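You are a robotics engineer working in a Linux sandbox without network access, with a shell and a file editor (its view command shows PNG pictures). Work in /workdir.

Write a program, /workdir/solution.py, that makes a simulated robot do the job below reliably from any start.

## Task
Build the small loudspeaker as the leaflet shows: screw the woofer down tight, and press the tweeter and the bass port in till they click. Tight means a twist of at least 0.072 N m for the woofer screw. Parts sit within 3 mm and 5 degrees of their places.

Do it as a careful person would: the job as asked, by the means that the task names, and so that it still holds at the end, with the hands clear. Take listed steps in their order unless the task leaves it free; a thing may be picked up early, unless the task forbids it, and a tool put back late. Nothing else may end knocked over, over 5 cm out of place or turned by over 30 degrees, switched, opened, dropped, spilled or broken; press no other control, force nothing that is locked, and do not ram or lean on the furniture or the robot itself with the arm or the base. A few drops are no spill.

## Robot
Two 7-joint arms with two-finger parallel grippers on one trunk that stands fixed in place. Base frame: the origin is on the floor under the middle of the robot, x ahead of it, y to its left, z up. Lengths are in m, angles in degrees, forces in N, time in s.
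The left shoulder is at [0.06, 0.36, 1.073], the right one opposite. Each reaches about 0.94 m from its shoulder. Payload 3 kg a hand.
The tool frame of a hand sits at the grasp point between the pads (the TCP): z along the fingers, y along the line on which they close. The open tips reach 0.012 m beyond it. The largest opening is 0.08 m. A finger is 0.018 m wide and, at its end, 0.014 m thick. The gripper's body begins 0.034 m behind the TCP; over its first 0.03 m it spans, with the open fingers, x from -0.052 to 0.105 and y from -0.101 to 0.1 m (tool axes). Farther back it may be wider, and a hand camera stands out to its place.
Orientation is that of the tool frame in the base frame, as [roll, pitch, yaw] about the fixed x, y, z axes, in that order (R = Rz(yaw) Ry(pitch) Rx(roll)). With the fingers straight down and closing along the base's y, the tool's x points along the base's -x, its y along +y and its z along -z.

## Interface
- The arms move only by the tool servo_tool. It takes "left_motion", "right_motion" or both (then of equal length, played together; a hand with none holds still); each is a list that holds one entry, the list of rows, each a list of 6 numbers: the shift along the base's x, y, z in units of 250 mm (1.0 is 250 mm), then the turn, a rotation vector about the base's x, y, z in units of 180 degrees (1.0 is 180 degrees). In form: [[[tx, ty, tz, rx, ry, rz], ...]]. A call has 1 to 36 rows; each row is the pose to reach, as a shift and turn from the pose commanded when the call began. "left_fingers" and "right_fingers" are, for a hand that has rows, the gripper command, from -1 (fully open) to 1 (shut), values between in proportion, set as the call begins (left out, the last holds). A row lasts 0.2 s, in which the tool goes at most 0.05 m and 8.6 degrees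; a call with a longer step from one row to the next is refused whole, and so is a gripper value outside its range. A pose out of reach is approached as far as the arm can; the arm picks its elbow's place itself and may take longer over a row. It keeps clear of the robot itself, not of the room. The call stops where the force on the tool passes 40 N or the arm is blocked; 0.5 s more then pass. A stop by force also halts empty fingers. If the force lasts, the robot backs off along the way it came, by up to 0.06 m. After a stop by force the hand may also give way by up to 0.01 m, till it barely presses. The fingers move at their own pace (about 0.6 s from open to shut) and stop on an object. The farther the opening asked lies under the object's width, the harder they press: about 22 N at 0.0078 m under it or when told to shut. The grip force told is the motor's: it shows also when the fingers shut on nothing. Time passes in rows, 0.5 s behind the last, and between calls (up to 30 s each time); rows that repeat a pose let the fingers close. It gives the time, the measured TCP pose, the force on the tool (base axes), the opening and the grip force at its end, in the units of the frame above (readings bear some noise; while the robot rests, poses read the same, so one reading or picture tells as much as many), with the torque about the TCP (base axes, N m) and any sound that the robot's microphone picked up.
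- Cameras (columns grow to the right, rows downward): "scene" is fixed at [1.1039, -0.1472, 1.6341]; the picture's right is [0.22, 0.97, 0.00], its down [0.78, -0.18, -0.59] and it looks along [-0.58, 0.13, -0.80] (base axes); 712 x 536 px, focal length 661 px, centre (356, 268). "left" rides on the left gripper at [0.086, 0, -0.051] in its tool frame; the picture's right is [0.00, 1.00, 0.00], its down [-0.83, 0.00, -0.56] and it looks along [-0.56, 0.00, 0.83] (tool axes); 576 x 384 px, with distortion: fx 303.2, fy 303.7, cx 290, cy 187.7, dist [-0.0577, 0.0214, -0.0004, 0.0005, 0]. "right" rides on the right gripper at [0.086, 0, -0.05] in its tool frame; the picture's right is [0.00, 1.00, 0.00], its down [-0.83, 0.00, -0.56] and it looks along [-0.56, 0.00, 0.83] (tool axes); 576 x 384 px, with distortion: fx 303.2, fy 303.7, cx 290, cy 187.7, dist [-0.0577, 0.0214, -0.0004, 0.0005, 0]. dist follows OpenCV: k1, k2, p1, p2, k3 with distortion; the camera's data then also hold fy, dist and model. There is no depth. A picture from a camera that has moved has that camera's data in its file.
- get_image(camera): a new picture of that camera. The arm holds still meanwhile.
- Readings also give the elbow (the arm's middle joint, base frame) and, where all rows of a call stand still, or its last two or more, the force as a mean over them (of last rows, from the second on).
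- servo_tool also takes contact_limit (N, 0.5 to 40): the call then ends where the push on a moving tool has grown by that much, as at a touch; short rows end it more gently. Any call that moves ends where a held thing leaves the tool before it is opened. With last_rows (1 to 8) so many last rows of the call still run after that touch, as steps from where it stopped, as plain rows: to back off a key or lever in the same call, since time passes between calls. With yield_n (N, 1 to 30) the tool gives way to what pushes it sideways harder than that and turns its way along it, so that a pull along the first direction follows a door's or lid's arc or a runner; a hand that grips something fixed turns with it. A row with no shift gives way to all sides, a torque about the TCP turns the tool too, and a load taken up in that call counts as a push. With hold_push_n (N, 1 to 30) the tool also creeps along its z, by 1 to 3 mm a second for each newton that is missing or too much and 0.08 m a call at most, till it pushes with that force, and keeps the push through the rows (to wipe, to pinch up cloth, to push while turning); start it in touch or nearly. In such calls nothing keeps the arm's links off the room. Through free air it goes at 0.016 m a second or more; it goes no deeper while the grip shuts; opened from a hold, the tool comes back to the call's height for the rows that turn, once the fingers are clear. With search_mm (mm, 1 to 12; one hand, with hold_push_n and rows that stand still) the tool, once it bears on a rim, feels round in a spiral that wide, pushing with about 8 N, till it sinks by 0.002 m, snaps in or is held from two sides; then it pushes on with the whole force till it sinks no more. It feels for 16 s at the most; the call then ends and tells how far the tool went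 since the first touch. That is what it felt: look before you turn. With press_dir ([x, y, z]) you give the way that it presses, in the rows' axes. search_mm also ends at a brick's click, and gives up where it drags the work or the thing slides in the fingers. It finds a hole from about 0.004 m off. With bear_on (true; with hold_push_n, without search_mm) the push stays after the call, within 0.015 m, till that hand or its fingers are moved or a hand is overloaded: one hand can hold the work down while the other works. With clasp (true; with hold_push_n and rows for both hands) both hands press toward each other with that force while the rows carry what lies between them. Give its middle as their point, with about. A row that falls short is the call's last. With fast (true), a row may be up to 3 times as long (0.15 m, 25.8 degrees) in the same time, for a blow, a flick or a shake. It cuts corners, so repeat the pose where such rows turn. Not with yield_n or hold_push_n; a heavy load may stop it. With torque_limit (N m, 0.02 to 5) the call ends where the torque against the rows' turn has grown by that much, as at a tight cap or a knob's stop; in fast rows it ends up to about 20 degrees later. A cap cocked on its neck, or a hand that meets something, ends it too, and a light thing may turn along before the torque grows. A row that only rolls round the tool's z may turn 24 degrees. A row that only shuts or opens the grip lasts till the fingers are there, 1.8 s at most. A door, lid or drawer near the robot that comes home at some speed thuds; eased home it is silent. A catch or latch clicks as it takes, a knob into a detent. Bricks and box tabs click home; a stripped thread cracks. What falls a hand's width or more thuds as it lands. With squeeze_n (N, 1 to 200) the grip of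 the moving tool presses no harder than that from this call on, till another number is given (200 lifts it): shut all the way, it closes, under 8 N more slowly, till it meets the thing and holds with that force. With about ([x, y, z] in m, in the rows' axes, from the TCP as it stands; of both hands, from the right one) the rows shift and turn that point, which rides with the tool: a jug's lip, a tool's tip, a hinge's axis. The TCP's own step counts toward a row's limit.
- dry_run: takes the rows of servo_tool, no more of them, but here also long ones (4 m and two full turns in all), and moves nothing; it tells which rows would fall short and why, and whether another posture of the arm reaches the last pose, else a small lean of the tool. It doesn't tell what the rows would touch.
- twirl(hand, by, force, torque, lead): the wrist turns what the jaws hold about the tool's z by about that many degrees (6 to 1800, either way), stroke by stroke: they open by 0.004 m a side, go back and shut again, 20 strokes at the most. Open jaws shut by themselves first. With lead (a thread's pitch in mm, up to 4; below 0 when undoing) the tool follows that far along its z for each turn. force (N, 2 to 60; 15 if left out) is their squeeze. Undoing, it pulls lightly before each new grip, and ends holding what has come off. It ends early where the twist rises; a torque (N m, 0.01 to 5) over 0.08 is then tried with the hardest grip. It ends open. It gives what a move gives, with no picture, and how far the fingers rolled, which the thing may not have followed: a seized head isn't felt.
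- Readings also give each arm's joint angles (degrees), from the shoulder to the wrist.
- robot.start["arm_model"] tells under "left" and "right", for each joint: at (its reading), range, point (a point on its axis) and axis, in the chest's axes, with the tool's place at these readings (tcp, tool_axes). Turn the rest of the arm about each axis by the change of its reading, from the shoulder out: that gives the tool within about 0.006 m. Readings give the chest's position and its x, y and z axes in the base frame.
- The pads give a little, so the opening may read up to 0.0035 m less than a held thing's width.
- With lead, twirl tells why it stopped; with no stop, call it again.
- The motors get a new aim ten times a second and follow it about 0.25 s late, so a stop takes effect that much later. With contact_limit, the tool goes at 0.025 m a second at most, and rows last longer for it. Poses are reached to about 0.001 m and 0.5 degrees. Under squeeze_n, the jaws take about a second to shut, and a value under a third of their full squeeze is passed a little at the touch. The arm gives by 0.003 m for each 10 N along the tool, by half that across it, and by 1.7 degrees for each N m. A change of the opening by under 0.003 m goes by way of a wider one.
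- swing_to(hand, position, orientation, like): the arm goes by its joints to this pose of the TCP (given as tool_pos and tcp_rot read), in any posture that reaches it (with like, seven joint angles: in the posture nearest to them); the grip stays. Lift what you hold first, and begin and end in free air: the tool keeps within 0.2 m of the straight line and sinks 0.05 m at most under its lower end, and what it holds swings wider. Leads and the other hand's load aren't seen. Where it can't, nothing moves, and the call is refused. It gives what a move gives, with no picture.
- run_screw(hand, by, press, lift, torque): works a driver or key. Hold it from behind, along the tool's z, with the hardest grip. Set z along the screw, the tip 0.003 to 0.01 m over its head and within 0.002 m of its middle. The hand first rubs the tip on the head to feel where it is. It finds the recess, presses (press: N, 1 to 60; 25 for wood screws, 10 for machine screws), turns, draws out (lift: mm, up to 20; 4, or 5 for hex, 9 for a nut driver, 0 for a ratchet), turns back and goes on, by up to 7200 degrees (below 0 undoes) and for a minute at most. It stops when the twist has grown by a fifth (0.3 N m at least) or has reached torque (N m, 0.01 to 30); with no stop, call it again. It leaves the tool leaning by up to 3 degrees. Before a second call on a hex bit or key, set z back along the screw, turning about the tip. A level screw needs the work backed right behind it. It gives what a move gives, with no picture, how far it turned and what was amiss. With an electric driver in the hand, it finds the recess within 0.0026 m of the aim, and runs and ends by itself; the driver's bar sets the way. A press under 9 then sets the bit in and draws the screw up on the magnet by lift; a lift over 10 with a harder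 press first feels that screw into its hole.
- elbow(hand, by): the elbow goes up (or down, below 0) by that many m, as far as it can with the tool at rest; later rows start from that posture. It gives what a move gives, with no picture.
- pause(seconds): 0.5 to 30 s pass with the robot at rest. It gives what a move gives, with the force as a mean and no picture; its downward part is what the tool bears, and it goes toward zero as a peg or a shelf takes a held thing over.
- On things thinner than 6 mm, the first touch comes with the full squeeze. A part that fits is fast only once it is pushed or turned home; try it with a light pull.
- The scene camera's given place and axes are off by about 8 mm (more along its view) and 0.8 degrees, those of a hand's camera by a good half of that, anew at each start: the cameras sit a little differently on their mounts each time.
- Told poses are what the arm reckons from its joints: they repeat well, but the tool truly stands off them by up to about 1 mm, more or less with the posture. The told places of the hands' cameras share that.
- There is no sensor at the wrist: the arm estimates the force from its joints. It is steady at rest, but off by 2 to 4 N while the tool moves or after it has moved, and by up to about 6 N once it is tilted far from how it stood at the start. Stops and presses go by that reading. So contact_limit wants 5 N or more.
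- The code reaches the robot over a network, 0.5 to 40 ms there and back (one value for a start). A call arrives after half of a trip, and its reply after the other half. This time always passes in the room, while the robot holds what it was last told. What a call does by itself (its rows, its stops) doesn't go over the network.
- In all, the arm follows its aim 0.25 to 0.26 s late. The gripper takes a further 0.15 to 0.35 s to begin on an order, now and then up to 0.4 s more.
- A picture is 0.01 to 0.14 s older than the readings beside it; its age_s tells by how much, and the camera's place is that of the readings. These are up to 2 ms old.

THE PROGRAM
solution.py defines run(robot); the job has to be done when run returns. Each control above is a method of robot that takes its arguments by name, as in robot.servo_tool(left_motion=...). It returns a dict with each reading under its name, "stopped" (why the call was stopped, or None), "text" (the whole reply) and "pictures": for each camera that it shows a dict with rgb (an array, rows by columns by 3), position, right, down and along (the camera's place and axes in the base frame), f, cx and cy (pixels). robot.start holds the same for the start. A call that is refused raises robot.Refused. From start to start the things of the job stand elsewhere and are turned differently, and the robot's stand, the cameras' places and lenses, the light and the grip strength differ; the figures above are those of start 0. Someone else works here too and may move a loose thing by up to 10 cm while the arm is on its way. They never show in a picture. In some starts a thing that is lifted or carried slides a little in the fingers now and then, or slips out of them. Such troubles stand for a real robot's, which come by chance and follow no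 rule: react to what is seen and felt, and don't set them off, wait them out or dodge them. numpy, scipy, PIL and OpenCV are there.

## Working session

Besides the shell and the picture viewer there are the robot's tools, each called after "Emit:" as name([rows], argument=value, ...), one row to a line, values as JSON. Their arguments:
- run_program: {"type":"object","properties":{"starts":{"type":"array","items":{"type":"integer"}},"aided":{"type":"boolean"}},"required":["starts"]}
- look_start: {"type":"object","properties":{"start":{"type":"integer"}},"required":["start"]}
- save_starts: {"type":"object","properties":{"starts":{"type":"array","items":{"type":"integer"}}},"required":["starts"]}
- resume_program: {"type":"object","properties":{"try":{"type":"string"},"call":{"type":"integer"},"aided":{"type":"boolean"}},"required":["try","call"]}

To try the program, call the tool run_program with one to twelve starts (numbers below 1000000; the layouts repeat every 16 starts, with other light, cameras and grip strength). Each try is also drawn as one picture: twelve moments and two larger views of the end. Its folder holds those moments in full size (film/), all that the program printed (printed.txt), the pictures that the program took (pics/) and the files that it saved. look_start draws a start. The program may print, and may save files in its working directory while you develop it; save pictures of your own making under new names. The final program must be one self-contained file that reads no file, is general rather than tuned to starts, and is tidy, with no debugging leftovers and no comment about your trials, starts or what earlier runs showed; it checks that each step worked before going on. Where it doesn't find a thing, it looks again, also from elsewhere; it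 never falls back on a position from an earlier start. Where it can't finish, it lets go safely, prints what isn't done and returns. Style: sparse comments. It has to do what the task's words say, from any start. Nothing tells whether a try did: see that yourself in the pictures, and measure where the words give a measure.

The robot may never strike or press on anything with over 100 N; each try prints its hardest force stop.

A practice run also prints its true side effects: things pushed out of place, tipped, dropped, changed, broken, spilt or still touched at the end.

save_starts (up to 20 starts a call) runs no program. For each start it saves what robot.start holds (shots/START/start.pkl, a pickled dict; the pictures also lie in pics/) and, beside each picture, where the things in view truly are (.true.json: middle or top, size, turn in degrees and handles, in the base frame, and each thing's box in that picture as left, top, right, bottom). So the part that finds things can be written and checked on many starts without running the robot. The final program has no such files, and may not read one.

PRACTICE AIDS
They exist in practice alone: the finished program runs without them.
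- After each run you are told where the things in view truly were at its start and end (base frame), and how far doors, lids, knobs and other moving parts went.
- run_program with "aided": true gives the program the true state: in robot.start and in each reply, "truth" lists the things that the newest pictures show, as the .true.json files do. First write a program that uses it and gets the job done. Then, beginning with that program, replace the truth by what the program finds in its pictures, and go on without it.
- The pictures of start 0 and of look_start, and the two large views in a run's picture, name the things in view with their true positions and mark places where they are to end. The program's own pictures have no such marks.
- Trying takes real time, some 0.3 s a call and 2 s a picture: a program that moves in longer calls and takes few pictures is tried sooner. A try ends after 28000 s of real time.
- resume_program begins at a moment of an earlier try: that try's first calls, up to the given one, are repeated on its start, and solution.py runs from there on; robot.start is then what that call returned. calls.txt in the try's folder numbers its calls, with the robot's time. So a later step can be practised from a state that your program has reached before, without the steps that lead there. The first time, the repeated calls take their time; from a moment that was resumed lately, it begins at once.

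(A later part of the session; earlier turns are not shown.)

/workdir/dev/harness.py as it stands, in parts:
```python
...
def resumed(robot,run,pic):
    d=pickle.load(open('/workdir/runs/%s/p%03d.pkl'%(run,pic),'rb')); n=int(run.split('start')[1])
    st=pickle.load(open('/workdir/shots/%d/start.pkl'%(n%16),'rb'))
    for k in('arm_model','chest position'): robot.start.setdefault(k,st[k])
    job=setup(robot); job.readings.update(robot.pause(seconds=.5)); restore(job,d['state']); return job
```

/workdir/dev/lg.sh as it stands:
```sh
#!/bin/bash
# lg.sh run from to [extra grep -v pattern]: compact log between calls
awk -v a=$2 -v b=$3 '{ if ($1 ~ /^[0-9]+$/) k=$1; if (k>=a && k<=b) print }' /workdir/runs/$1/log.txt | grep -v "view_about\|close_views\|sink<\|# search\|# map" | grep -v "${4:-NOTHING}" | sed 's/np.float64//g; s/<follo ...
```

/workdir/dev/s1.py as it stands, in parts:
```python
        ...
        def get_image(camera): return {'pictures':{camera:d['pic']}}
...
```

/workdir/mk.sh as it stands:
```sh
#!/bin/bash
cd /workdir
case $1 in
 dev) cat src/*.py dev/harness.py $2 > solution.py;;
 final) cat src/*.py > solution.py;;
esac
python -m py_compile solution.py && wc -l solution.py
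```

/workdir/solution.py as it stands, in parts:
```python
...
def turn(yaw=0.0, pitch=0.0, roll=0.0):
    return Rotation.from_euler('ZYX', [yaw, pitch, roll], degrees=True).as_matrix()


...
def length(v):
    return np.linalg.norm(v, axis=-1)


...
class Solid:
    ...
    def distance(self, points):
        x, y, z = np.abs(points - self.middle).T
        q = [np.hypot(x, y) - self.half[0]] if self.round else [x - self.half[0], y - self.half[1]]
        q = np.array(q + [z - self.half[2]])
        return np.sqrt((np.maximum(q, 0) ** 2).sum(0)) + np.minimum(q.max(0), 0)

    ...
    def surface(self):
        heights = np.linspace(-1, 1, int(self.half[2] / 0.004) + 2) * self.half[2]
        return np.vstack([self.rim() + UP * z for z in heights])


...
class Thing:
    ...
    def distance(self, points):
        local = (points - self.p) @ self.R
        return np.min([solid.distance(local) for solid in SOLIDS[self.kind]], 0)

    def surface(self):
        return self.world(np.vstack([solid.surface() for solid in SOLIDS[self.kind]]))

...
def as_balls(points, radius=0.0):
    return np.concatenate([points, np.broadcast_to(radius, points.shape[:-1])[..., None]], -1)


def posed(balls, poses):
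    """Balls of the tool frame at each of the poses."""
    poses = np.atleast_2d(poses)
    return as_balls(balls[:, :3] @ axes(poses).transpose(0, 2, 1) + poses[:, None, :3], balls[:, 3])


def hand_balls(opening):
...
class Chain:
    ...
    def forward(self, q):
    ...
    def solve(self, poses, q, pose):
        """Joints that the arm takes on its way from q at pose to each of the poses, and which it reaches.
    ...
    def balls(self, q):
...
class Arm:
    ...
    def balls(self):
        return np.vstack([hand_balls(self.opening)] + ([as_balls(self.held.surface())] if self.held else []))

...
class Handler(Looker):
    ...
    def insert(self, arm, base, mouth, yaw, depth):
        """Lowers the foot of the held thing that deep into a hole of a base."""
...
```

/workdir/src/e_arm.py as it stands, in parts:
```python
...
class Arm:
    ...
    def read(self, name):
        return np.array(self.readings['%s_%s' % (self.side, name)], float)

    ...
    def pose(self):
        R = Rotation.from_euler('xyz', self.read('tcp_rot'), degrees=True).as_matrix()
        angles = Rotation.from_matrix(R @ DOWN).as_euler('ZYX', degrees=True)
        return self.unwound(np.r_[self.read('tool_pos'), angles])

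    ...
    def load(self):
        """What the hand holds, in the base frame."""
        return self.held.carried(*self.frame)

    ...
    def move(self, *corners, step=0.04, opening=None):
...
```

```bash
cd /workdir; cat > dev/tr.py <<'EOF'
import sys,pickle,glob
run=sys.argv[1]; names=sys.argv[2:]; last={}
for f in sorted(glob.glob('/workdir/runs/%s/p*.pkl'%run)):
    d=pickle.load(open(f,'rb'))
    for n in names:
        ts=[(x['centre'],x['yaw'],x.get('tilt',0)) for x in d['last'].get('truth',[]) if x['name']==n or (n.endswith('*') and x['name'].startswith(n[:-1]))]
        if ts and ts!=last.get(n): print(f[-8:-4],d['call'],d['side'][0],d['tag'][:40],n[:8],ts); last[n]=ts
EOF
python dev/tr.py 068_start104 'electric cross screwdriver' 'yellow screwdriver block' | head -30; W=170 dev/lg.sh 068_start104 192 240 | head -70
```

```text
p001 3 r view_about<survey<look_round electric [([0.723, 0.137, 0.889], 8.0, 0)]
p003 7 r view_about<survey<look_round yellow s [([0.722, 0.138, 0.765], 8.0, 0)]
p060 202 l drag<make_room<fetch<fit electric [([0.751, 0.168, 0.889], 8.0, 1)]
p060 202 l drag<make_room<fetch<fit yellow s [([0.749, 0.168, 0.765], 10.0, 0)]
p062 213 l aim<gauge_beside<fit electric [([0.751, 0.169, 0.889], 27.0, 1)]
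p089 346 l drag<put_back electric [([0.727, 0.142, 0.889], 26.0, 1)]
p089 346 l drag<put_back yellow s [([0.729, 0.142, 0.765], 11.0, 0)]
p092 357 l aim<drive electric [([0.526, -0.05, 1.009], 27.0, 0)]
p092 357 l aim<drive yellow s [([0.728, 0.142, 0.765], 11.0, 0)]
p093 373 l aim<drive electric [([0.591, 0.009, 1.01], 28.0, 0)]
p094 388 l aim<drive electric [([0.53, 0.012, 1.009], 27.0, 0)]
p095 403 l aim<drive electric [([0.585, -0.054, 1.01], 25.0, 1)]
p096 422 l aim<insert<stow_driver electric [([0.728, 0.142, 0.971], 27.0, 1)]
p097 431 l stow_driver electric [([0.726, 0.14, 0.889], 26.0, 1)]
192 r swing_home<park<reach<approach<grasp<drag<make_room [0.4796,-0.3799,1.1997] [-179.7,0.0,179.9] w0.0188 q[0,-25,-2,126,-1,80,-2] 
193 l move<reach<approach<grasp<drag<make_room [0.7237,0.1371,0.9607] [179.9,-0.2,-172.5] w0.0641 q[11,33,9,88,-6,60,29] 
194 pic 59 left grasp<drag<make_room
   # locate 0.66 driver err [ 0.6  1.1 -0. ] yaw 0.1 tilt 0.0/0
195 l feel<grasp<drag<make_room [0.7232,0.1376,0.9358] [179.9,-0.2,-172.5] w0.0641 q[11,35,9,89,-6,57,29] 
196 l feel<grasp<drag<make_room [0.7238,0.1384,0.9294] [179.9,-0.2,-172.5] w0.0641 q[11,35,9,89,-6,56,29] 
197 l fingers<grasp<drag<make_room [0.7238,0.1383,0.9296] [179.9,-0.2,-172.5] w0.042 q[11,35,9,89,-6,56,29] 
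198 l fingers<grasp<drag<make_room [0.7238,0.1383,0.9296] [179.9,-0.2,-172.5] w0.042 q[11,35,9,89,-6,56,29] 
199 l move<drag<make_room [0.7536,0.1684,0.9296] [-179.8,-0.5,-172.5] w0.042 q[9,39,8,82,-6,59,26] 
200 l fingers<release<drag<make_room [0.7535,0.1683,0.9297] [-179.9,0.2,-172.5] w0.0531 q[9,39,8,83,-6,58,26] 
201 l rise<release<drag<make_room [0.7539,0.1681,0.9599] [-179.9,0.2,-172.5] w0.0531 q[9,37,8,82,-6,61,26] 
202 pic 60 left drag<make_room
   # locate 0.72 stand err [ 1.4  0.8 -0. ] yaw -0.5 tilt 0.0/0
203 l move<reach<approach<grasp<take [0.7537,0.1684,0.994] [-179.9,0.2,-172.5] w0.0531 q[9,35,8,80,-5,65,26] 
204 l move<reach<approach<grasp<take [0.6606,0.0761,0.9935] [179.9,22.0,28.1] w0.0191 q[-10,41,42,81,-8,80,-122] 
205 l move<reach<approach<grasp<take [0.6501,0.0652,0.7839] [-179.9,25.4,10.2] w0.0191 q[-3,62,37,75,-20,73,-137] 
206 pic 61 left grasp<take
   # locate 0.54 screw err [0.6 0.4 0. ] yaw -39.0 tilt 0.0/0
207 l feel<grasp<take [0.6492,0.066,0.7593] [-179.9,25.4,10.3] w0.0191 q[-2,64,36,75,-20,71,-137] 
208 l feel<grasp<take [0.6492,0.0664,0.7542] [-179.9,25.4,10.3] w0.0191 q[-2,65,36,74,-20,71,-137] 
209 l fingers<grasp<take [0.6492,0.0664,0.7542] [-179.9,25.4,10.3] w0.0078 q[-2,65,36,74,-20,71,-137] 
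210 l fingers<grasp<take [0.6492,0.0664,0.7542] [-179.9,25.4,10.3] w0.0078 q[-2,65,36,74,-20,71,-137] 
   # place (0,(32.00000000000002),(0.002))
211 l move<aim<gauge_beside<fit [0.6488,0.0669,0.8746] [-179.9,25.3,10.3] w0.0078 q[-6,53,40,78,-16,79,-136] 
212 l move<aim<gauge_beside<fit [0.6104,0.0105,0.8671] [179.7,25.4,39.5] w0.0078 q[-7,47,41,95,-6,58,-110] 
213 pic 62 left aim<gauge_beside<fit
   # locate 0.74 cabinet err [1.2 1.4 0. ] yaw 0.1 tilt 0.0/0
   # held 0.38 screw err [ 0.3  1.  -0.4] yaw -38.6 tilt 0.8/3
214 l move<aim<gauge_beside<fit [0.6114,0.0134,0.8693] [-179.2,25.2,39.4] w0.0078 q[-7,47,41,94,-7,59,-110] 
216 l feel<gauge<gauge<gauge_beside<fit [0.611,0.0119,0.854] [-179.2,25.2,39.5] w0.0078 q[-6,48,40,94,-7,58,-110] ['touch']
217 l feel<gauge<gauge<gauge_beside<fit [0.6114,0.0118,0.8539] [-179.2,25.2,39.5] w0.0078 q[-6,48,40,94,-7,58,-110] ['touch']
218 l rise<gauge<gauge<gauge_beside<fit [0.6108,0.0111,0.8702] [-179.2,25.2,39.4] w0.0078 q[-6,47,41,94,-7,60,-110] 
   # gauge -2.2 True
219 l move<aim [0.5967,0.0128,0.8703] [-179.2,25.2,40.0] w0.0078 q[-8,44,42,98,-6,57,-109] 
220 pic 63 left aim
   # locate 0.73 cabinet err [1.5 2.  0. ] yaw 0.1 tilt 0.0/0
   # held 0.39 screw err [1.9 1.9 0.1] yaw -38.6 tilt 0.6/0
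221 l move<aim [0.5962,0.0118,0.8711] [-179.7,25.0,39.2] w0.0078 q[-8,44,42,98,-6,57,-110] 
225 l feel [0.5967,0.0125,0.8512] [-179.7,25.0,39.2] w0.0078 q[-7,46,41,98,-7,55,-110] 
226 l feel [0.5969,0.0128,0.8485] [-179.7,25.0,39.2] w0.0078 q[-7,47,41,98,-7,55,-110] 
227 pic 64 left still_upright
   # held 0.40 screw err [ 2.1  2.  -0.4] yaw -38.2 tilt 0.2/1
228 l fingers<release<fit [0.5969,0.0128,0.8487] [-179.7,25.0,39.2] w0.0188 q[-7,47,41,98,-7,55,-110] 
229 l rise<release<fit [0.597,0.0127,0.8783] [-179.7,25.0,39.2] w0.0188 q[-8,44,42,98,-6,58,-110] 
230 pic 65 left fit
   # locate 0.78 cabinet err [1.3 1.3 0. ] yaw 0.1 tilt 0.0/0
   # in_seat 0.67 screw err [ 0.9  0.8 -0.3] yaw -69.9 tilt 0.2/0 off [ 0.1  0.1 -0.3] 0.0
231 l move<park<reach<approach<grasp<drag<make_room [0.4996,0.3096,1.2904] [180.0,0.2,-179.9] w0.0188 q[-43,-26,37,106,15,94,-8] 
232 l swing_home<park<reach<approach<grasp<drag<make_room [0.5003,0.3098,1.2898] [-179.9,0.2,180.0] w0.0188 q[2,-19,3,107,1,92,6] 
233 r move<reach<approach<grasp<drag<make_room [0.5645,0.0692,0.8569] [-179.7,-0.3,177.1] w0.0299 q[26,36,16,100,-13,45,51] 
234 pic 66 right grasp<drag<make_room
   # locate 0.56 cabinet err [ 1.1 -0.4  0. ] yaw 0.3 tilt 0.0/0
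235 r feel<grasp<drag<make_room [0.5649,0.0665,0.8333] [-179.9,-0.1,177.1] w0.0299 q[26,39,15,101,-14,43,52] 
236 r feel<grasp<drag<make_room [0.5641,0.0679,0.8271] [-179.9,-0.1,177.1] w0.0299 q[27,39,15,101,-14,42,52] 
237 r fingers<grasp<drag<make_room [0.5639,0.0681,0.8269] [-179.9,-0.1,177.1] w0.02 q[27,39,15,101,-14,42,52] 
238 r fingers<grasp<drag<make_room [0.5639,0.0681,0.8269] [180.0,-0.1,177.1] w0.02 q[27,39,15,101,-14,42,52] 
239 r move<drag<make_room [0.4832,0.0471,0.8265] [-180.0,0.2,-159.0] w0.02 q[23,30,20,119,-18,34,35] 
240 r fingers<release<drag<make_room [0.4832,0.0471,0.8265] [-180.0,0.2,-159.0] w0.031 q[23,30,20,119,-18,34,35] 
```

```bash
cd /workdir; cat > /tmp/c1.py <<'EOF'
import sys,pickle; sys.path.insert(0,'/workdir')
from solution import *
st=pickle.load(open('/workdir/shots/8/start.pkl','rb'))
ch=Chain(st['arm_model']['left'],np.array(st['chest position']))
drv=Thing('driver',np.array([.751,.168,.736]),turn(8))
Q=[[9,35,8,80,-5,65,26],[-10,41,42,81,-8,80,-122],[-3,62,37,75,-20,73,-137],[-2,65,36,74,-20,71,-137],[-6,53,40,78,-16,79,-136],[-7,47,41,95,-6,58,-110]]
for q in Q:
    q=np.radians([q]); b=ch.balls(q)[0]; p,R,_,_=ch.forward(q)
    hb=hand_balls(.019); hb=as_balls(hb[:,:3]@R[0].T+p[0],hb[:,3])
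    g=drv.distance(hb[:,:3])-hb[:,3]
    print(p[0]*1000,'arm',(drv.distance(b[:,:3])-b[:,3])*1000,'hand %.1f'%(g.min()*1000),hand_balls(.019)[g.argmin()]*1000)
EOF
python /tmp/c1.py; ls runs/068_start104/film; grep -n "" runs/068_start104/calls.txt | sed -n 203,213p | cut -c1-100
```

```text
[755.7 173.4 993. ] arm [195.4 200.  210.2 266.4 316.9 350.  412.2 465.8 548.2] hand 24.9 [ 6.  12.5  9.   3. ]
[659.2  78.6 989.9] arm [199.5 224.  249.1 298.6 334.5 346.2 399.5 456.  535.5] hand 41.9 [ 94.  -9. -54.   7.]
[655.1  68.7 785.5] arm [ 21.8  61.7  98.4 145.2 184.  196.4 256.  349.6 422. ] hand 10.4 [   0.  -70. -132.   25.]
[650.9  64.3 755.7] arm [ 12.1  53.1  90.3 131.9 168.3 179.1 238.4 337.1 406.8] hand 11.0 [   0.    0. -220.   52.]
[651.9  73.4 875.7] arm [ 93.  123.3 154.1 205.3 244.6 257.5 314.9 392.5 469.9] hand 26.3 [  0.  -54.3 -92.   28. ]
[606.1  11.5 861.3] arm [114.2 153.3 188.1 237.4 273.5 279.1 332.9 422.4 500.9] hand 51.8 [105.  -9. -70.   7.]
00_0s.png
01_26s.png
02_102s.png
03_132s.png
04_189s.png
05_236s.png
06_361s.png
07_452s.png
08_637s.png
09_784s.png
10_1017s.png
11_1074s.png
203:203 401.8 s servo_tool
204:204 407.4 s servo_tool
205:205 409.9 s servo_tool
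206:206 409.9 s get_image
207:207 411.9 s servo_tool
208:208 412.8 s servo_tool
209:209 414.5 s servo_tool
210:210 416.0 s servo_tool
211:211 418.0 s servo_tool
212:212 419.9 s servo_tool
213:213 419.9 s get_image
```

```bash
cd /workdir; cat > /tmp/t.py <<'EOF'
def run(robot):
    job=resumed(robot,'068_start104',60); arm=job.arms[1]; arm.yaw=-152
    def state(tag,save=False):
        o=robot.get_image(camera='scene'); t=[(x['centre'],x['yaw'],x.get('tilt')) for x in o['truth'] if x['name']=='electric cross screwdriver']
        print(tag,arm.pose.round(3),t,arm.read('wrist_force'))
        if save: cv2.imwrite('my_%s.png'%tag,o['pictures']['scene']['rgb'][...,::-1])
    np.set_printoptions(precision=3)
    state('a')
    g=np.array([.6501,.0652,.9935,-169.8,-25.4,0])
    print(arm.pose,g)
    arm.move(g); state('b')
    for z in (.9,.85,.81,.784,.77,.754):
        g[2]=z; arm.move(g); state('z%d'%(z*1000),z<.8)
EOF
./mk.sh dev /tmp/t.py
```

```text
2199 solution.py
```

Emit:
resume_program(try="068_start104", call=204, aided=true)

```text
start 104: the program ran to its end; ended at 415 s after 16 calls; force stops 0; side effects: none; picture: runs/069_start104/film.png
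truly, at the start (base frame, m): loudspeaker cabinet middle [0.559, -0.022, 0.78], turned -3.0 degrees; woofer middle [0.426, 0.009, 0.753], turned -14.0 degrees; woofer screw middle [0.651, -0.151, 0.74], turned 115.0 degrees; woofer screw middle [0.514, 0.113, 0.74], turned -147.0 degrees; woofer screw middle [0.642, 0.065, 0.74], turned 39.0 degrees; woofer screw middle [0.76, 0.016, 0.74], turned -2.0 degrees; tweeter middle [0.467, 0.127, 0.742], turned 103.0 degrees; bass port middle [0.454, -0.113, 0.762], turned 7.0 degrees; loudspeaker leaflet middle [0.64, 0.356, 0.863], turned 14.0 degrees; electric cross screwdriver middle [0.723, 0.137, 0.889], turned 8.0 degrees; way bar (green end pushed in: it drives in; red: o middle [0.723, 0.133, 0.838], slid to 0.005 (shut -0.005, open 0.005); electric cross screwdriver shaft middle [0.723, 0.138, 0.785], turned to -0.0 degrees (shut 0.0, open 360.0); yellow screwdriver block middle [0.722, 0.138, 0.765], turned 8.0 degrees; cross screwdriver middle [0.74, -0.099, 0.745], turned -1.0 degrees
truly, at the end (base frame, m): loudspeaker cabinet middle [0.559, -0.022, 0.78], turned -3.0 degrees; woofer middle [0.559, -0.022, 0.819], turned -2.0 degrees; woofer screw middle [0.589, -0.054, 0.832], turned 69.0 degrees; woofer screw middle [0.53, 0.011, 0.832], turned -155.0 degrees; woofer screw middle [0.642, 0.065, 0.74], turned 39.0 degrees; woofer screw middle [0.675, 0.006, 0.733], turned 75.0 degrees; tweeter middle [0.467, 0.127, 0.742], turned 103.0 degrees; bass port middle [0.454, -0.113, 0.762], turned 7.0 degrees; woofer screw block middle [0.715, -0.027, 0.742], turned 0.0 degrees; yellow screwdriver block middle [0.749, 0.168, 0.765], turned 10.0 degrees; electric cross screwdriver shaft middle [0.749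, 0.168, 0.785], turned to -28.5 degrees (shut 0.0, open 360.0); way bar (green end pushed in: it drives in; red: o middle [0.753, 0.165, 0.838], slid to 0.005 (shut -0.005, open 0.005); cross screwdriver middle [0.74, -0.099, 0.745], turned -1.0 degrees; electric cross screwdriver middle [0.751, 0.169, 0.889], turned 38.0 degrees; power valve middle [0.899, 0.068, 0.804], turned -75.0 degrees; power valve middle [0.899, -0.012, 0.804], turned -130.0 degrees
truly, parts that move: way bar (green end pushed in: it drives in; red: o slides from -5 (shut) to 5 (open) mm: 5 at the start, 5 to 5 on the way, 5 at the end; electric cross screwdriver shaft turns from 0 (shut) to 360 (open) degrees: -0 at the start, -28.5 to -0 on the way, -28.5 at the end
a [   0.661    0.076    0.994 -151.7    -22.       0.1  ] [([0.751, 0.168, 0.889], 8.0, 1)] [-1.  -0.4 -1.5]
[   0.661    0.076    0.994 -151.7    -22.       0.1  ] [   0.65     0.065    0.994 -169.8    -25.4      0.   ]
b [   0.651    0.066    0.993 -169.7    -25.4      0.1  ] [([0.751, 0.168, 0.889], 8.0, 1)] [-0.5 -0.2 -1.6]
z900 [   0.649    0.064    0.9   -170.     -25.8      0.   ] [([0.751, 0.168, 0.889], 8.0, 1)] [ 0.4  0.1 -1.2]
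z850 [   0.65     0.065    0.851 -169.7    -25.1     -0.1  ] [([0.751, 0.168, 0.889], 8.0, 1)] [-1.4 -1.3 -0.3]
z810 [   0.651    0.066    0.809 -169.9    -25.5      0.3  ] [([0.751, 0.168, 0.889], 8.0, 1)] [ 0.3  0.4 -1.4]
z784 [   0.65     0.065    0.785 -169.6    -25.5     -0.5  ] [([0.751, 0.168, 0.889], 8.0, 1)] [-0.8  0.1 -1.4]
z770 [   0.65     0.065    0.77  -169.9    -25.4      0.3  ] [([0.751, 0.168, 0.889], 8.0, 1)] [ 0.1  0.  -0.3]
z754 [   0.65     0.066    0.753 -169.7    -25.4      0.   ] [([0.751, 0.169, 0.889], 38.0, 1)] [0.5 1.4 0.5]
```

```bash
cd /workdir; ls runs/069_start104; python -c "
import cv2,numpy as np,glob
a=[cv2.imread(f) for f in sorted(glob.glob('runs/069_start104/my_*.png'))]
print(len(a),a[0].shape)
cv2.imwrite('/tmp/o.png',np.hstack([cv2.resize(x[40:400,200:620],None,fx=1.5,fy=1.5) for x in (a[0],a[-1])]))"
```

```text
calls.txt
film
film.png
log.txt
my_z754.png
my_z770.png
my_z784.png
pics
printed.txt
solution.py
3 (536, 712, 3)
```

View /tmp/o.png

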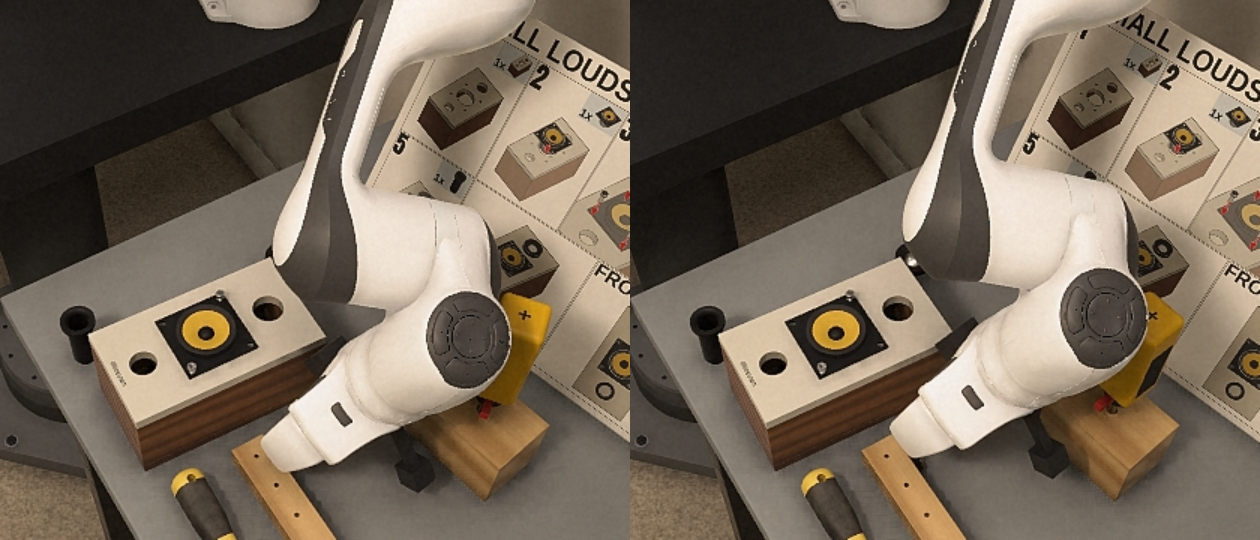

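```bash
cd /workdir; tail -5 runs/069_start104/log.txt | cut -c1-200; cat > /tmp/c1.py <<'EOF'
import sys,pickle; sys.path.insert(0,'/workdir')
from solution import *
d=pickle.load(open('/workdir/runs/068_start104/p061.pkl','rb'))
st=pickle.load(open('/workdir/shots/8/start.pkl','rb'))
ch=Chain(st['arm_model']['left'],np.array(st['chest position']))
drv=Thing('driver',np.array([.751,.168,.736]),turn(8))
q0=np.radians(d['last']['left_joint angles']); print(np.degrees(q0))
pose=np.array([.6501,.0652,.7839,-169.8,-25.4,0])
print(ch.forward(q0[None])[0]*1000)
for z in (.784,.77,.762,.754):
    g=pose.copy(); g[2]=z
    q,_=ch.solve(g[None],q0,pose); p,R,pts,h=ch.forward(q); b=ch.balls(q)[0]
    w=pts[0,5]; side=-np.sign(ch.points[0,1])*h[0,5]; ax=R[0][:,2]; out=(p[0]-w)-((p[0]-w)@ax)*ax; 
    S=drv.surface(); S=S[S[:,2]>.94]; L=np.c_[(S-w)@out/length(out),(S-w)@side,(S-w)@ax]*1000
    hb=posed(hand_balls(.019),g)[0]
    print(z,'offset',length(out)*1000,'up',(p[0]-w)@ax*1000,'gaps',(drv.distance(b[:,:3])-b[:,3])[:2]*1000,(drv.distance(hb[:,:3])-hb[:,3]).min()*1000)
    dd=np.hypot(np.hypot(np.maximum(0,np.abs(L[:,0]-44)-44),L[:,1]),L[:,2]); i=np.argsort(dd)[:3]; print(L[i],dd[i])
EOF
python /tmp/c1.py
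```

```text
3 t411.6 l move [0.6499, 0.0652, 0.8509] [-179.9, 25.1, 10.3] w0.0191 F[-1.4, -1.3, -0.3] q[-5, 56, 40, 77, -18, 78, -136] 
4 t412.5 l move [0.6508, 0.0659, 0.8092] [179.7, 25.5, 10.1] w0.0191 F[0.3, 0.4, -1.4] q[-4, 60, 38, 76, -19, 75, -137] 
5 t413.2 l move [0.6503, 0.0652, 0.7849] [-179.5, 25.5, 10.4] w0.0191 F[-0.8, 0.1, -1.4] q[-3, 62, 37, 75, -20, 74, -137] 
6 t413.9 l move [0.6498, 0.0647, 0.7699] [179.7, 25.4, 10.1] w0.0191 F[0.1, 0.0, -0.3] q[-3, 64, 37, 75, -20, 72, -137] 
7 t414.7 l move [0.6504, 0.0661, 0.7532] [180.0, 25.4, 10.3] w0.0191 F[0.5, 1.4, 0.5] q[-2, 65, 36, 74, -20, 71, -137] 
[  -2.9   62.1   37.2   75.3  -19.6   73.1 -136.8]
[[650.4  64.7 784.3]]
0.784 offset 88.09106386964454 up 206.97019999999978 gaps [22.8 63.5] 13.78696948625399
[[ 54.2 -54.8  10.5]
 [ 54.2 -54.8  10.5]
 [ 59.  -58.9   7.5]] [55.8 55.8 59.4]
0.77 offset 88.09126708472063 up 206.97019999999966 gaps [16.3 57.6] 12.405850598993794
[[ 50.  -50.8  -2.1]
 [ 50.  -50.8  -2.1]
 [ 52.4 -53.    4.7]] [50.9 50.9 53.2]
0.762 offset 88.09139241798441 up 206.97019999999966 gaps [13.6 54.8] 11.31171582338525
[[ 47.6 -48.6  -9.3]
 [ 47.6 -48.6  -9.3]
 [ 50.  -50.8  -2.6]] [49.5 49.5 50.8]
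0.754 offset 88.09152493509211 up 206.97019999999983 gaps [11.8 52.7] 11.134497977120683
[[ 45.2 -46.3 -16.6]
 [ 45.2 -46.3 -16.6]
 [ 47.5 -48.5  -9.8]] [49.2 49.2 49.5]
```

```bash
cd /workdir; grep "run_down" runs/068_start114/log.txt | sed 's/ q\[[^]]*\]//; s/\[[-0-9., ]*\] w0/w0/; s/the readings.*//' | cut -c1-170; python dev/tr.py 068_start114 tweeter | head -5; cat dev/mcs.sh; grep -n "def " dev/mc.py
```

```text
247 t413.3 l sink<run_down<drive [0.5271, -0.042, 1.0473] w0.0421 F[-0.1, -1.5, -0.2] 
248 t414.3 l sink<run_down<drive [0.5269, -0.043, 1.0418] w0.0421 F[0.8, 1.8, -0.4] 
249 t415.0 l sink<run_down<drive [0.5273, -0.042, 1.0395] w0.0421 F[-2.1, 0.0, 0.9] 
250 t417.6 l feel<run_down<drive [0.5276, -0.0427, 1.0336] w0.0421 F[-1.7, 0.6, -2.1] ['touch']
251 t419.0 l feel<run_down<drive [0.5277, -0.0429, 1.0336] w0.0421 F[0.0, -0.3, -0.7] ['touch']
252 t425.5 l run_down<drive [0.5272, -0.0428, 1.0332] w0.0421 F[-1.3, 1.0, 5.8] 
253 t432.1 l run_down<drive [0.5274, -0.0426, 1.0309] w0.0421 F[0.6, 1.1, 5.6] 
254 t438.6 l run_down<drive [0.5274, -0.0425, 1.0278] w0.0421 F[-1.1, 0.4, 5.5] 
255 t439.4 l run_down<drive [0.527, -0.0425, 1.0285] w0.0421 F[-1.3, -0.5, 0.1] ['stopped in row 2 (left hand): the force on the tool passed its limit at 40 N (
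256 t446.0 l run_down<drive [0.5274, -0.0425, 1.0276] w0.0421 F[-1.1, 0.0, 6.0] 
257 t447.2 l run_down<drive [0.527, -0.0419, 1.0282] w0.0421 F[-2.2, -0.4, 1.1] ['stopped in row 4 (left hand): the force on the tool passed its limit at 40 N (
   # run_down True sunk 8.7
262 t451.3 l sink<run_down<drive [0.5888, 0.0208, 1.0459] w0.0421 F[0.5, 0.4, -1.2] 
263 t452.1 l sink<run_down<drive [0.5896, 0.0196, 1.0432] w0.0421 F[-1.2, 0.5, -2.6] 
264 t453.0 l sink<run_down<drive [0.5885, 0.0204, 1.0378] w0.0421 F[-0.9, 1.0, -2.1] 
265 t455.2 l feel<run_down<drive [0.5885, 0.0205, 1.0321] w0.042 F[-0.1, 1.3, -1.2] ['touch']
266 t456.6 l feel<run_down<drive [0.5884, 0.02, 1.0321] w0.042 F[-0.3, 0.0, -1.8] ['touch']
267 t463.1 l run_down<drive [0.5885, 0.0201, 1.0316] w0.042 F[-2.2, -1.7, 4.0] 
268 t469.7 l run_down<drive [0.5882, 0.0204, 1.0292] w0.042 F[-1.6, -1.8, 6.9] 
269 t476.2 l run_down<drive [0.5882, 0.0206, 1.0274] w0.042 F[-1.4, 0.0, 2.5] ['stopped in row 30 (left hand): the force on the tool passed its limit at 40 N (
270 t482.7 l run_down<drive [0.5884, 0.0204, 1.0263] w0.042 F[-0.6, 1.0, 4.7] 
271 t485.0 l run_down<drive [0.5884, 0.0204, 1.0266] w0.0421 F[-0.3, -1.5, 0.3] ['touch']
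272 t491.6 l run_down<drive [0.5886, 0.0205, 1.0258] w0.0421 F[1.9, -0.4, 5.8] 
273 t493.0 l run_down<drive [0.5885, 0.0205, 1.0264] w0.0421 F[-2.0, -0.7, 0.3] ['touch']
   # run_down True sunk 9.9
278 t497.0 l sink<run_down<drive [0.5267, 0.0188, 1.0445] w0.0421 F[-2.5, 0.0, -0.3] 
279 t497.9 l sink<run_down<drive [0.5269, 0.0186, 1.041] w0.0421 F[0.2, 1.6, 0.5] 
280 t498.9 l sink<run_down<drive [0.5281, 0.0187, 1.0364] w0.0421 F[-1.0, 0.2, -0.4] 
281 t501.2 l feel<run_down<drive [0.5284, 0.0187, 1.0301] w0.0421 F[-0.4, 0.2, -0.2] ['touch']
282 t502.7 l feel<run_down<drive [0.5286, 0.0187, 1.03] w0.0421 F[-1.5, 2.1, 0.1] ['touch']
283 t509.2 l run_down<drive [0.5279, 0.0188, 1.0295] w0.0421 F[-0.5, 1.5, 6.8] 
284 t515.8 l run_down<drive [0.5284, 0.0189, 1.0273] w0.0421 F[-2.8, 0.0, 7.4] 
285 t522.0 l run_down<drive [0.5284, 0.0193, 1.0253] w0.042 F[-2.3, 1.1, -2.8] ['touch']
286 t528.6 l run_down<drive [0.5285, 0.0192, 1.0252] w0.042 F[-2.8, 1.9, 3.3] 
287 t532.4 l run_down<drive [0.5292, 0.0191, 1.0245] w0.0421 F[-1.9, -0.3, -4.4] ['touch']
288 t539.0 l run_down<drive [0.5291, 0.0191, 1.0245] w0.042 F[-1.2, 1.4, 1.8] 
289 t541.3 l run_down<drive [0.5294, 0.0193, 1.0248] w0.0421 F[0.5, -1.3, -0.8] ['touch']
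   # run_down True sunk 9.7
294 t545.5 l sink<run_down<drive [0.5926, -0.0438, 1.0434] w0.0421 F[-1.0, -1.4, -0.2] 
295 t546.2 l sink<run_down<drive [0.593, -0.0431, 1.04] w0.0421 F[-0.9, 0.5, -3.3] 
296 t547.2 l sink<run_down<drive [0.5918, -0.0432, 1.0358] w0.0421 F[-0.1, -1.0, -3.2] 
297 t549.1 l feel<run_down<drive [0.5927, -0.0435, 1.0315] w0.0421 F[-0.7, -0.5, -0.9] ['touch']
298 t550.5 l feel<run_down<drive [0.5927, -0.0435, 1.0315] w0.0421 F[0.0, -0.8, -0.8] ['touch']
299 t557.1 l run_down<drive [0.5925, -0.043, 1.0283] w0.0421 F[1.2, 1.2, -0.2] 
300 t563.6 l run_down<drive [0.5928, -0.0435, 1.0281] w0.0421 F[-1.8, 1.1, 6.0] 
301 t570.2 l run_down<drive [0.5924, -0.0434, 1.0257] w0.0421 F[-2.3, -0.2, 4.8] 
302 t577.0 l run_down<drive [0.5919, -0.043, 1.0246] w0.0421 F[-1.1, 0.9, -0.2] ['touch']
303 t583.5 l run_down<drive [0.5921, -0.0427, 1.0232] w0.0421 F[-0.1, -0.6, 3.1] 
304 t585.6 l run_down<drive [0.5927, -0.0431, 1.0232] w0.0421 F[0.2, 0.1, -1.8] ['touch']
305 t592.2 l run_down<drive [0.5928, -0.0431, 1.0231] w0.0421 F[-1.6, -1.1, 4.8] 
306 t594.5 l run_down<drive [0.593, -0.043, 1.0234] w0.0422 F[-0.8, 0.1, 0.0] ['touch']
   # run_down True sunk 10.3
p001 3 r view_about<survey<look_round tweeter [([0.415, 0.197, 0.742], -67.0, 0)]
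p065 328 l grasp<take<fetch<fit tweeter [([0.478, 0.198, 0.742], -69.0, 0)]
p066 331 r view_about<survey<look_round tweeter [([0.503, 0.198, 0.742], -68.0, 0)]
p077 361 r aim<insert<fit tweeter [([0.556, 0.054, 0.857], -53.0, 0)]
p078 370 r fit tweeter [([0.556, 0.055, 0.828], -52.0, 0)]
#!/bin/bash
cd /workdir/dev; export OMP_NUM_THREADS=1 OPENBLAS_NUM_THREADS=1
timeout 570 python mc.py $1 $2 0 1 2 3 4 5 6 7 > /tmp/mc1.txt 2>&1 &
timeout 570 python mc.py $1 $2 8 9 10 11 12 13 14 15 > /tmp/mc2.txt 2>&1; wait
cat /tmp/mc1.txt /tmp/mc2.txt > /tmp/mc.txt; echo ok $(grep -c " ok " /tmp/mc.txt) of $(wc -l < /tmp/mc.txt); grep -v " ok " /tmp/mc.txt | cut -c1-170
6:def servo_tool(s,**kw):
17:def case(N,i,rest=1):
```

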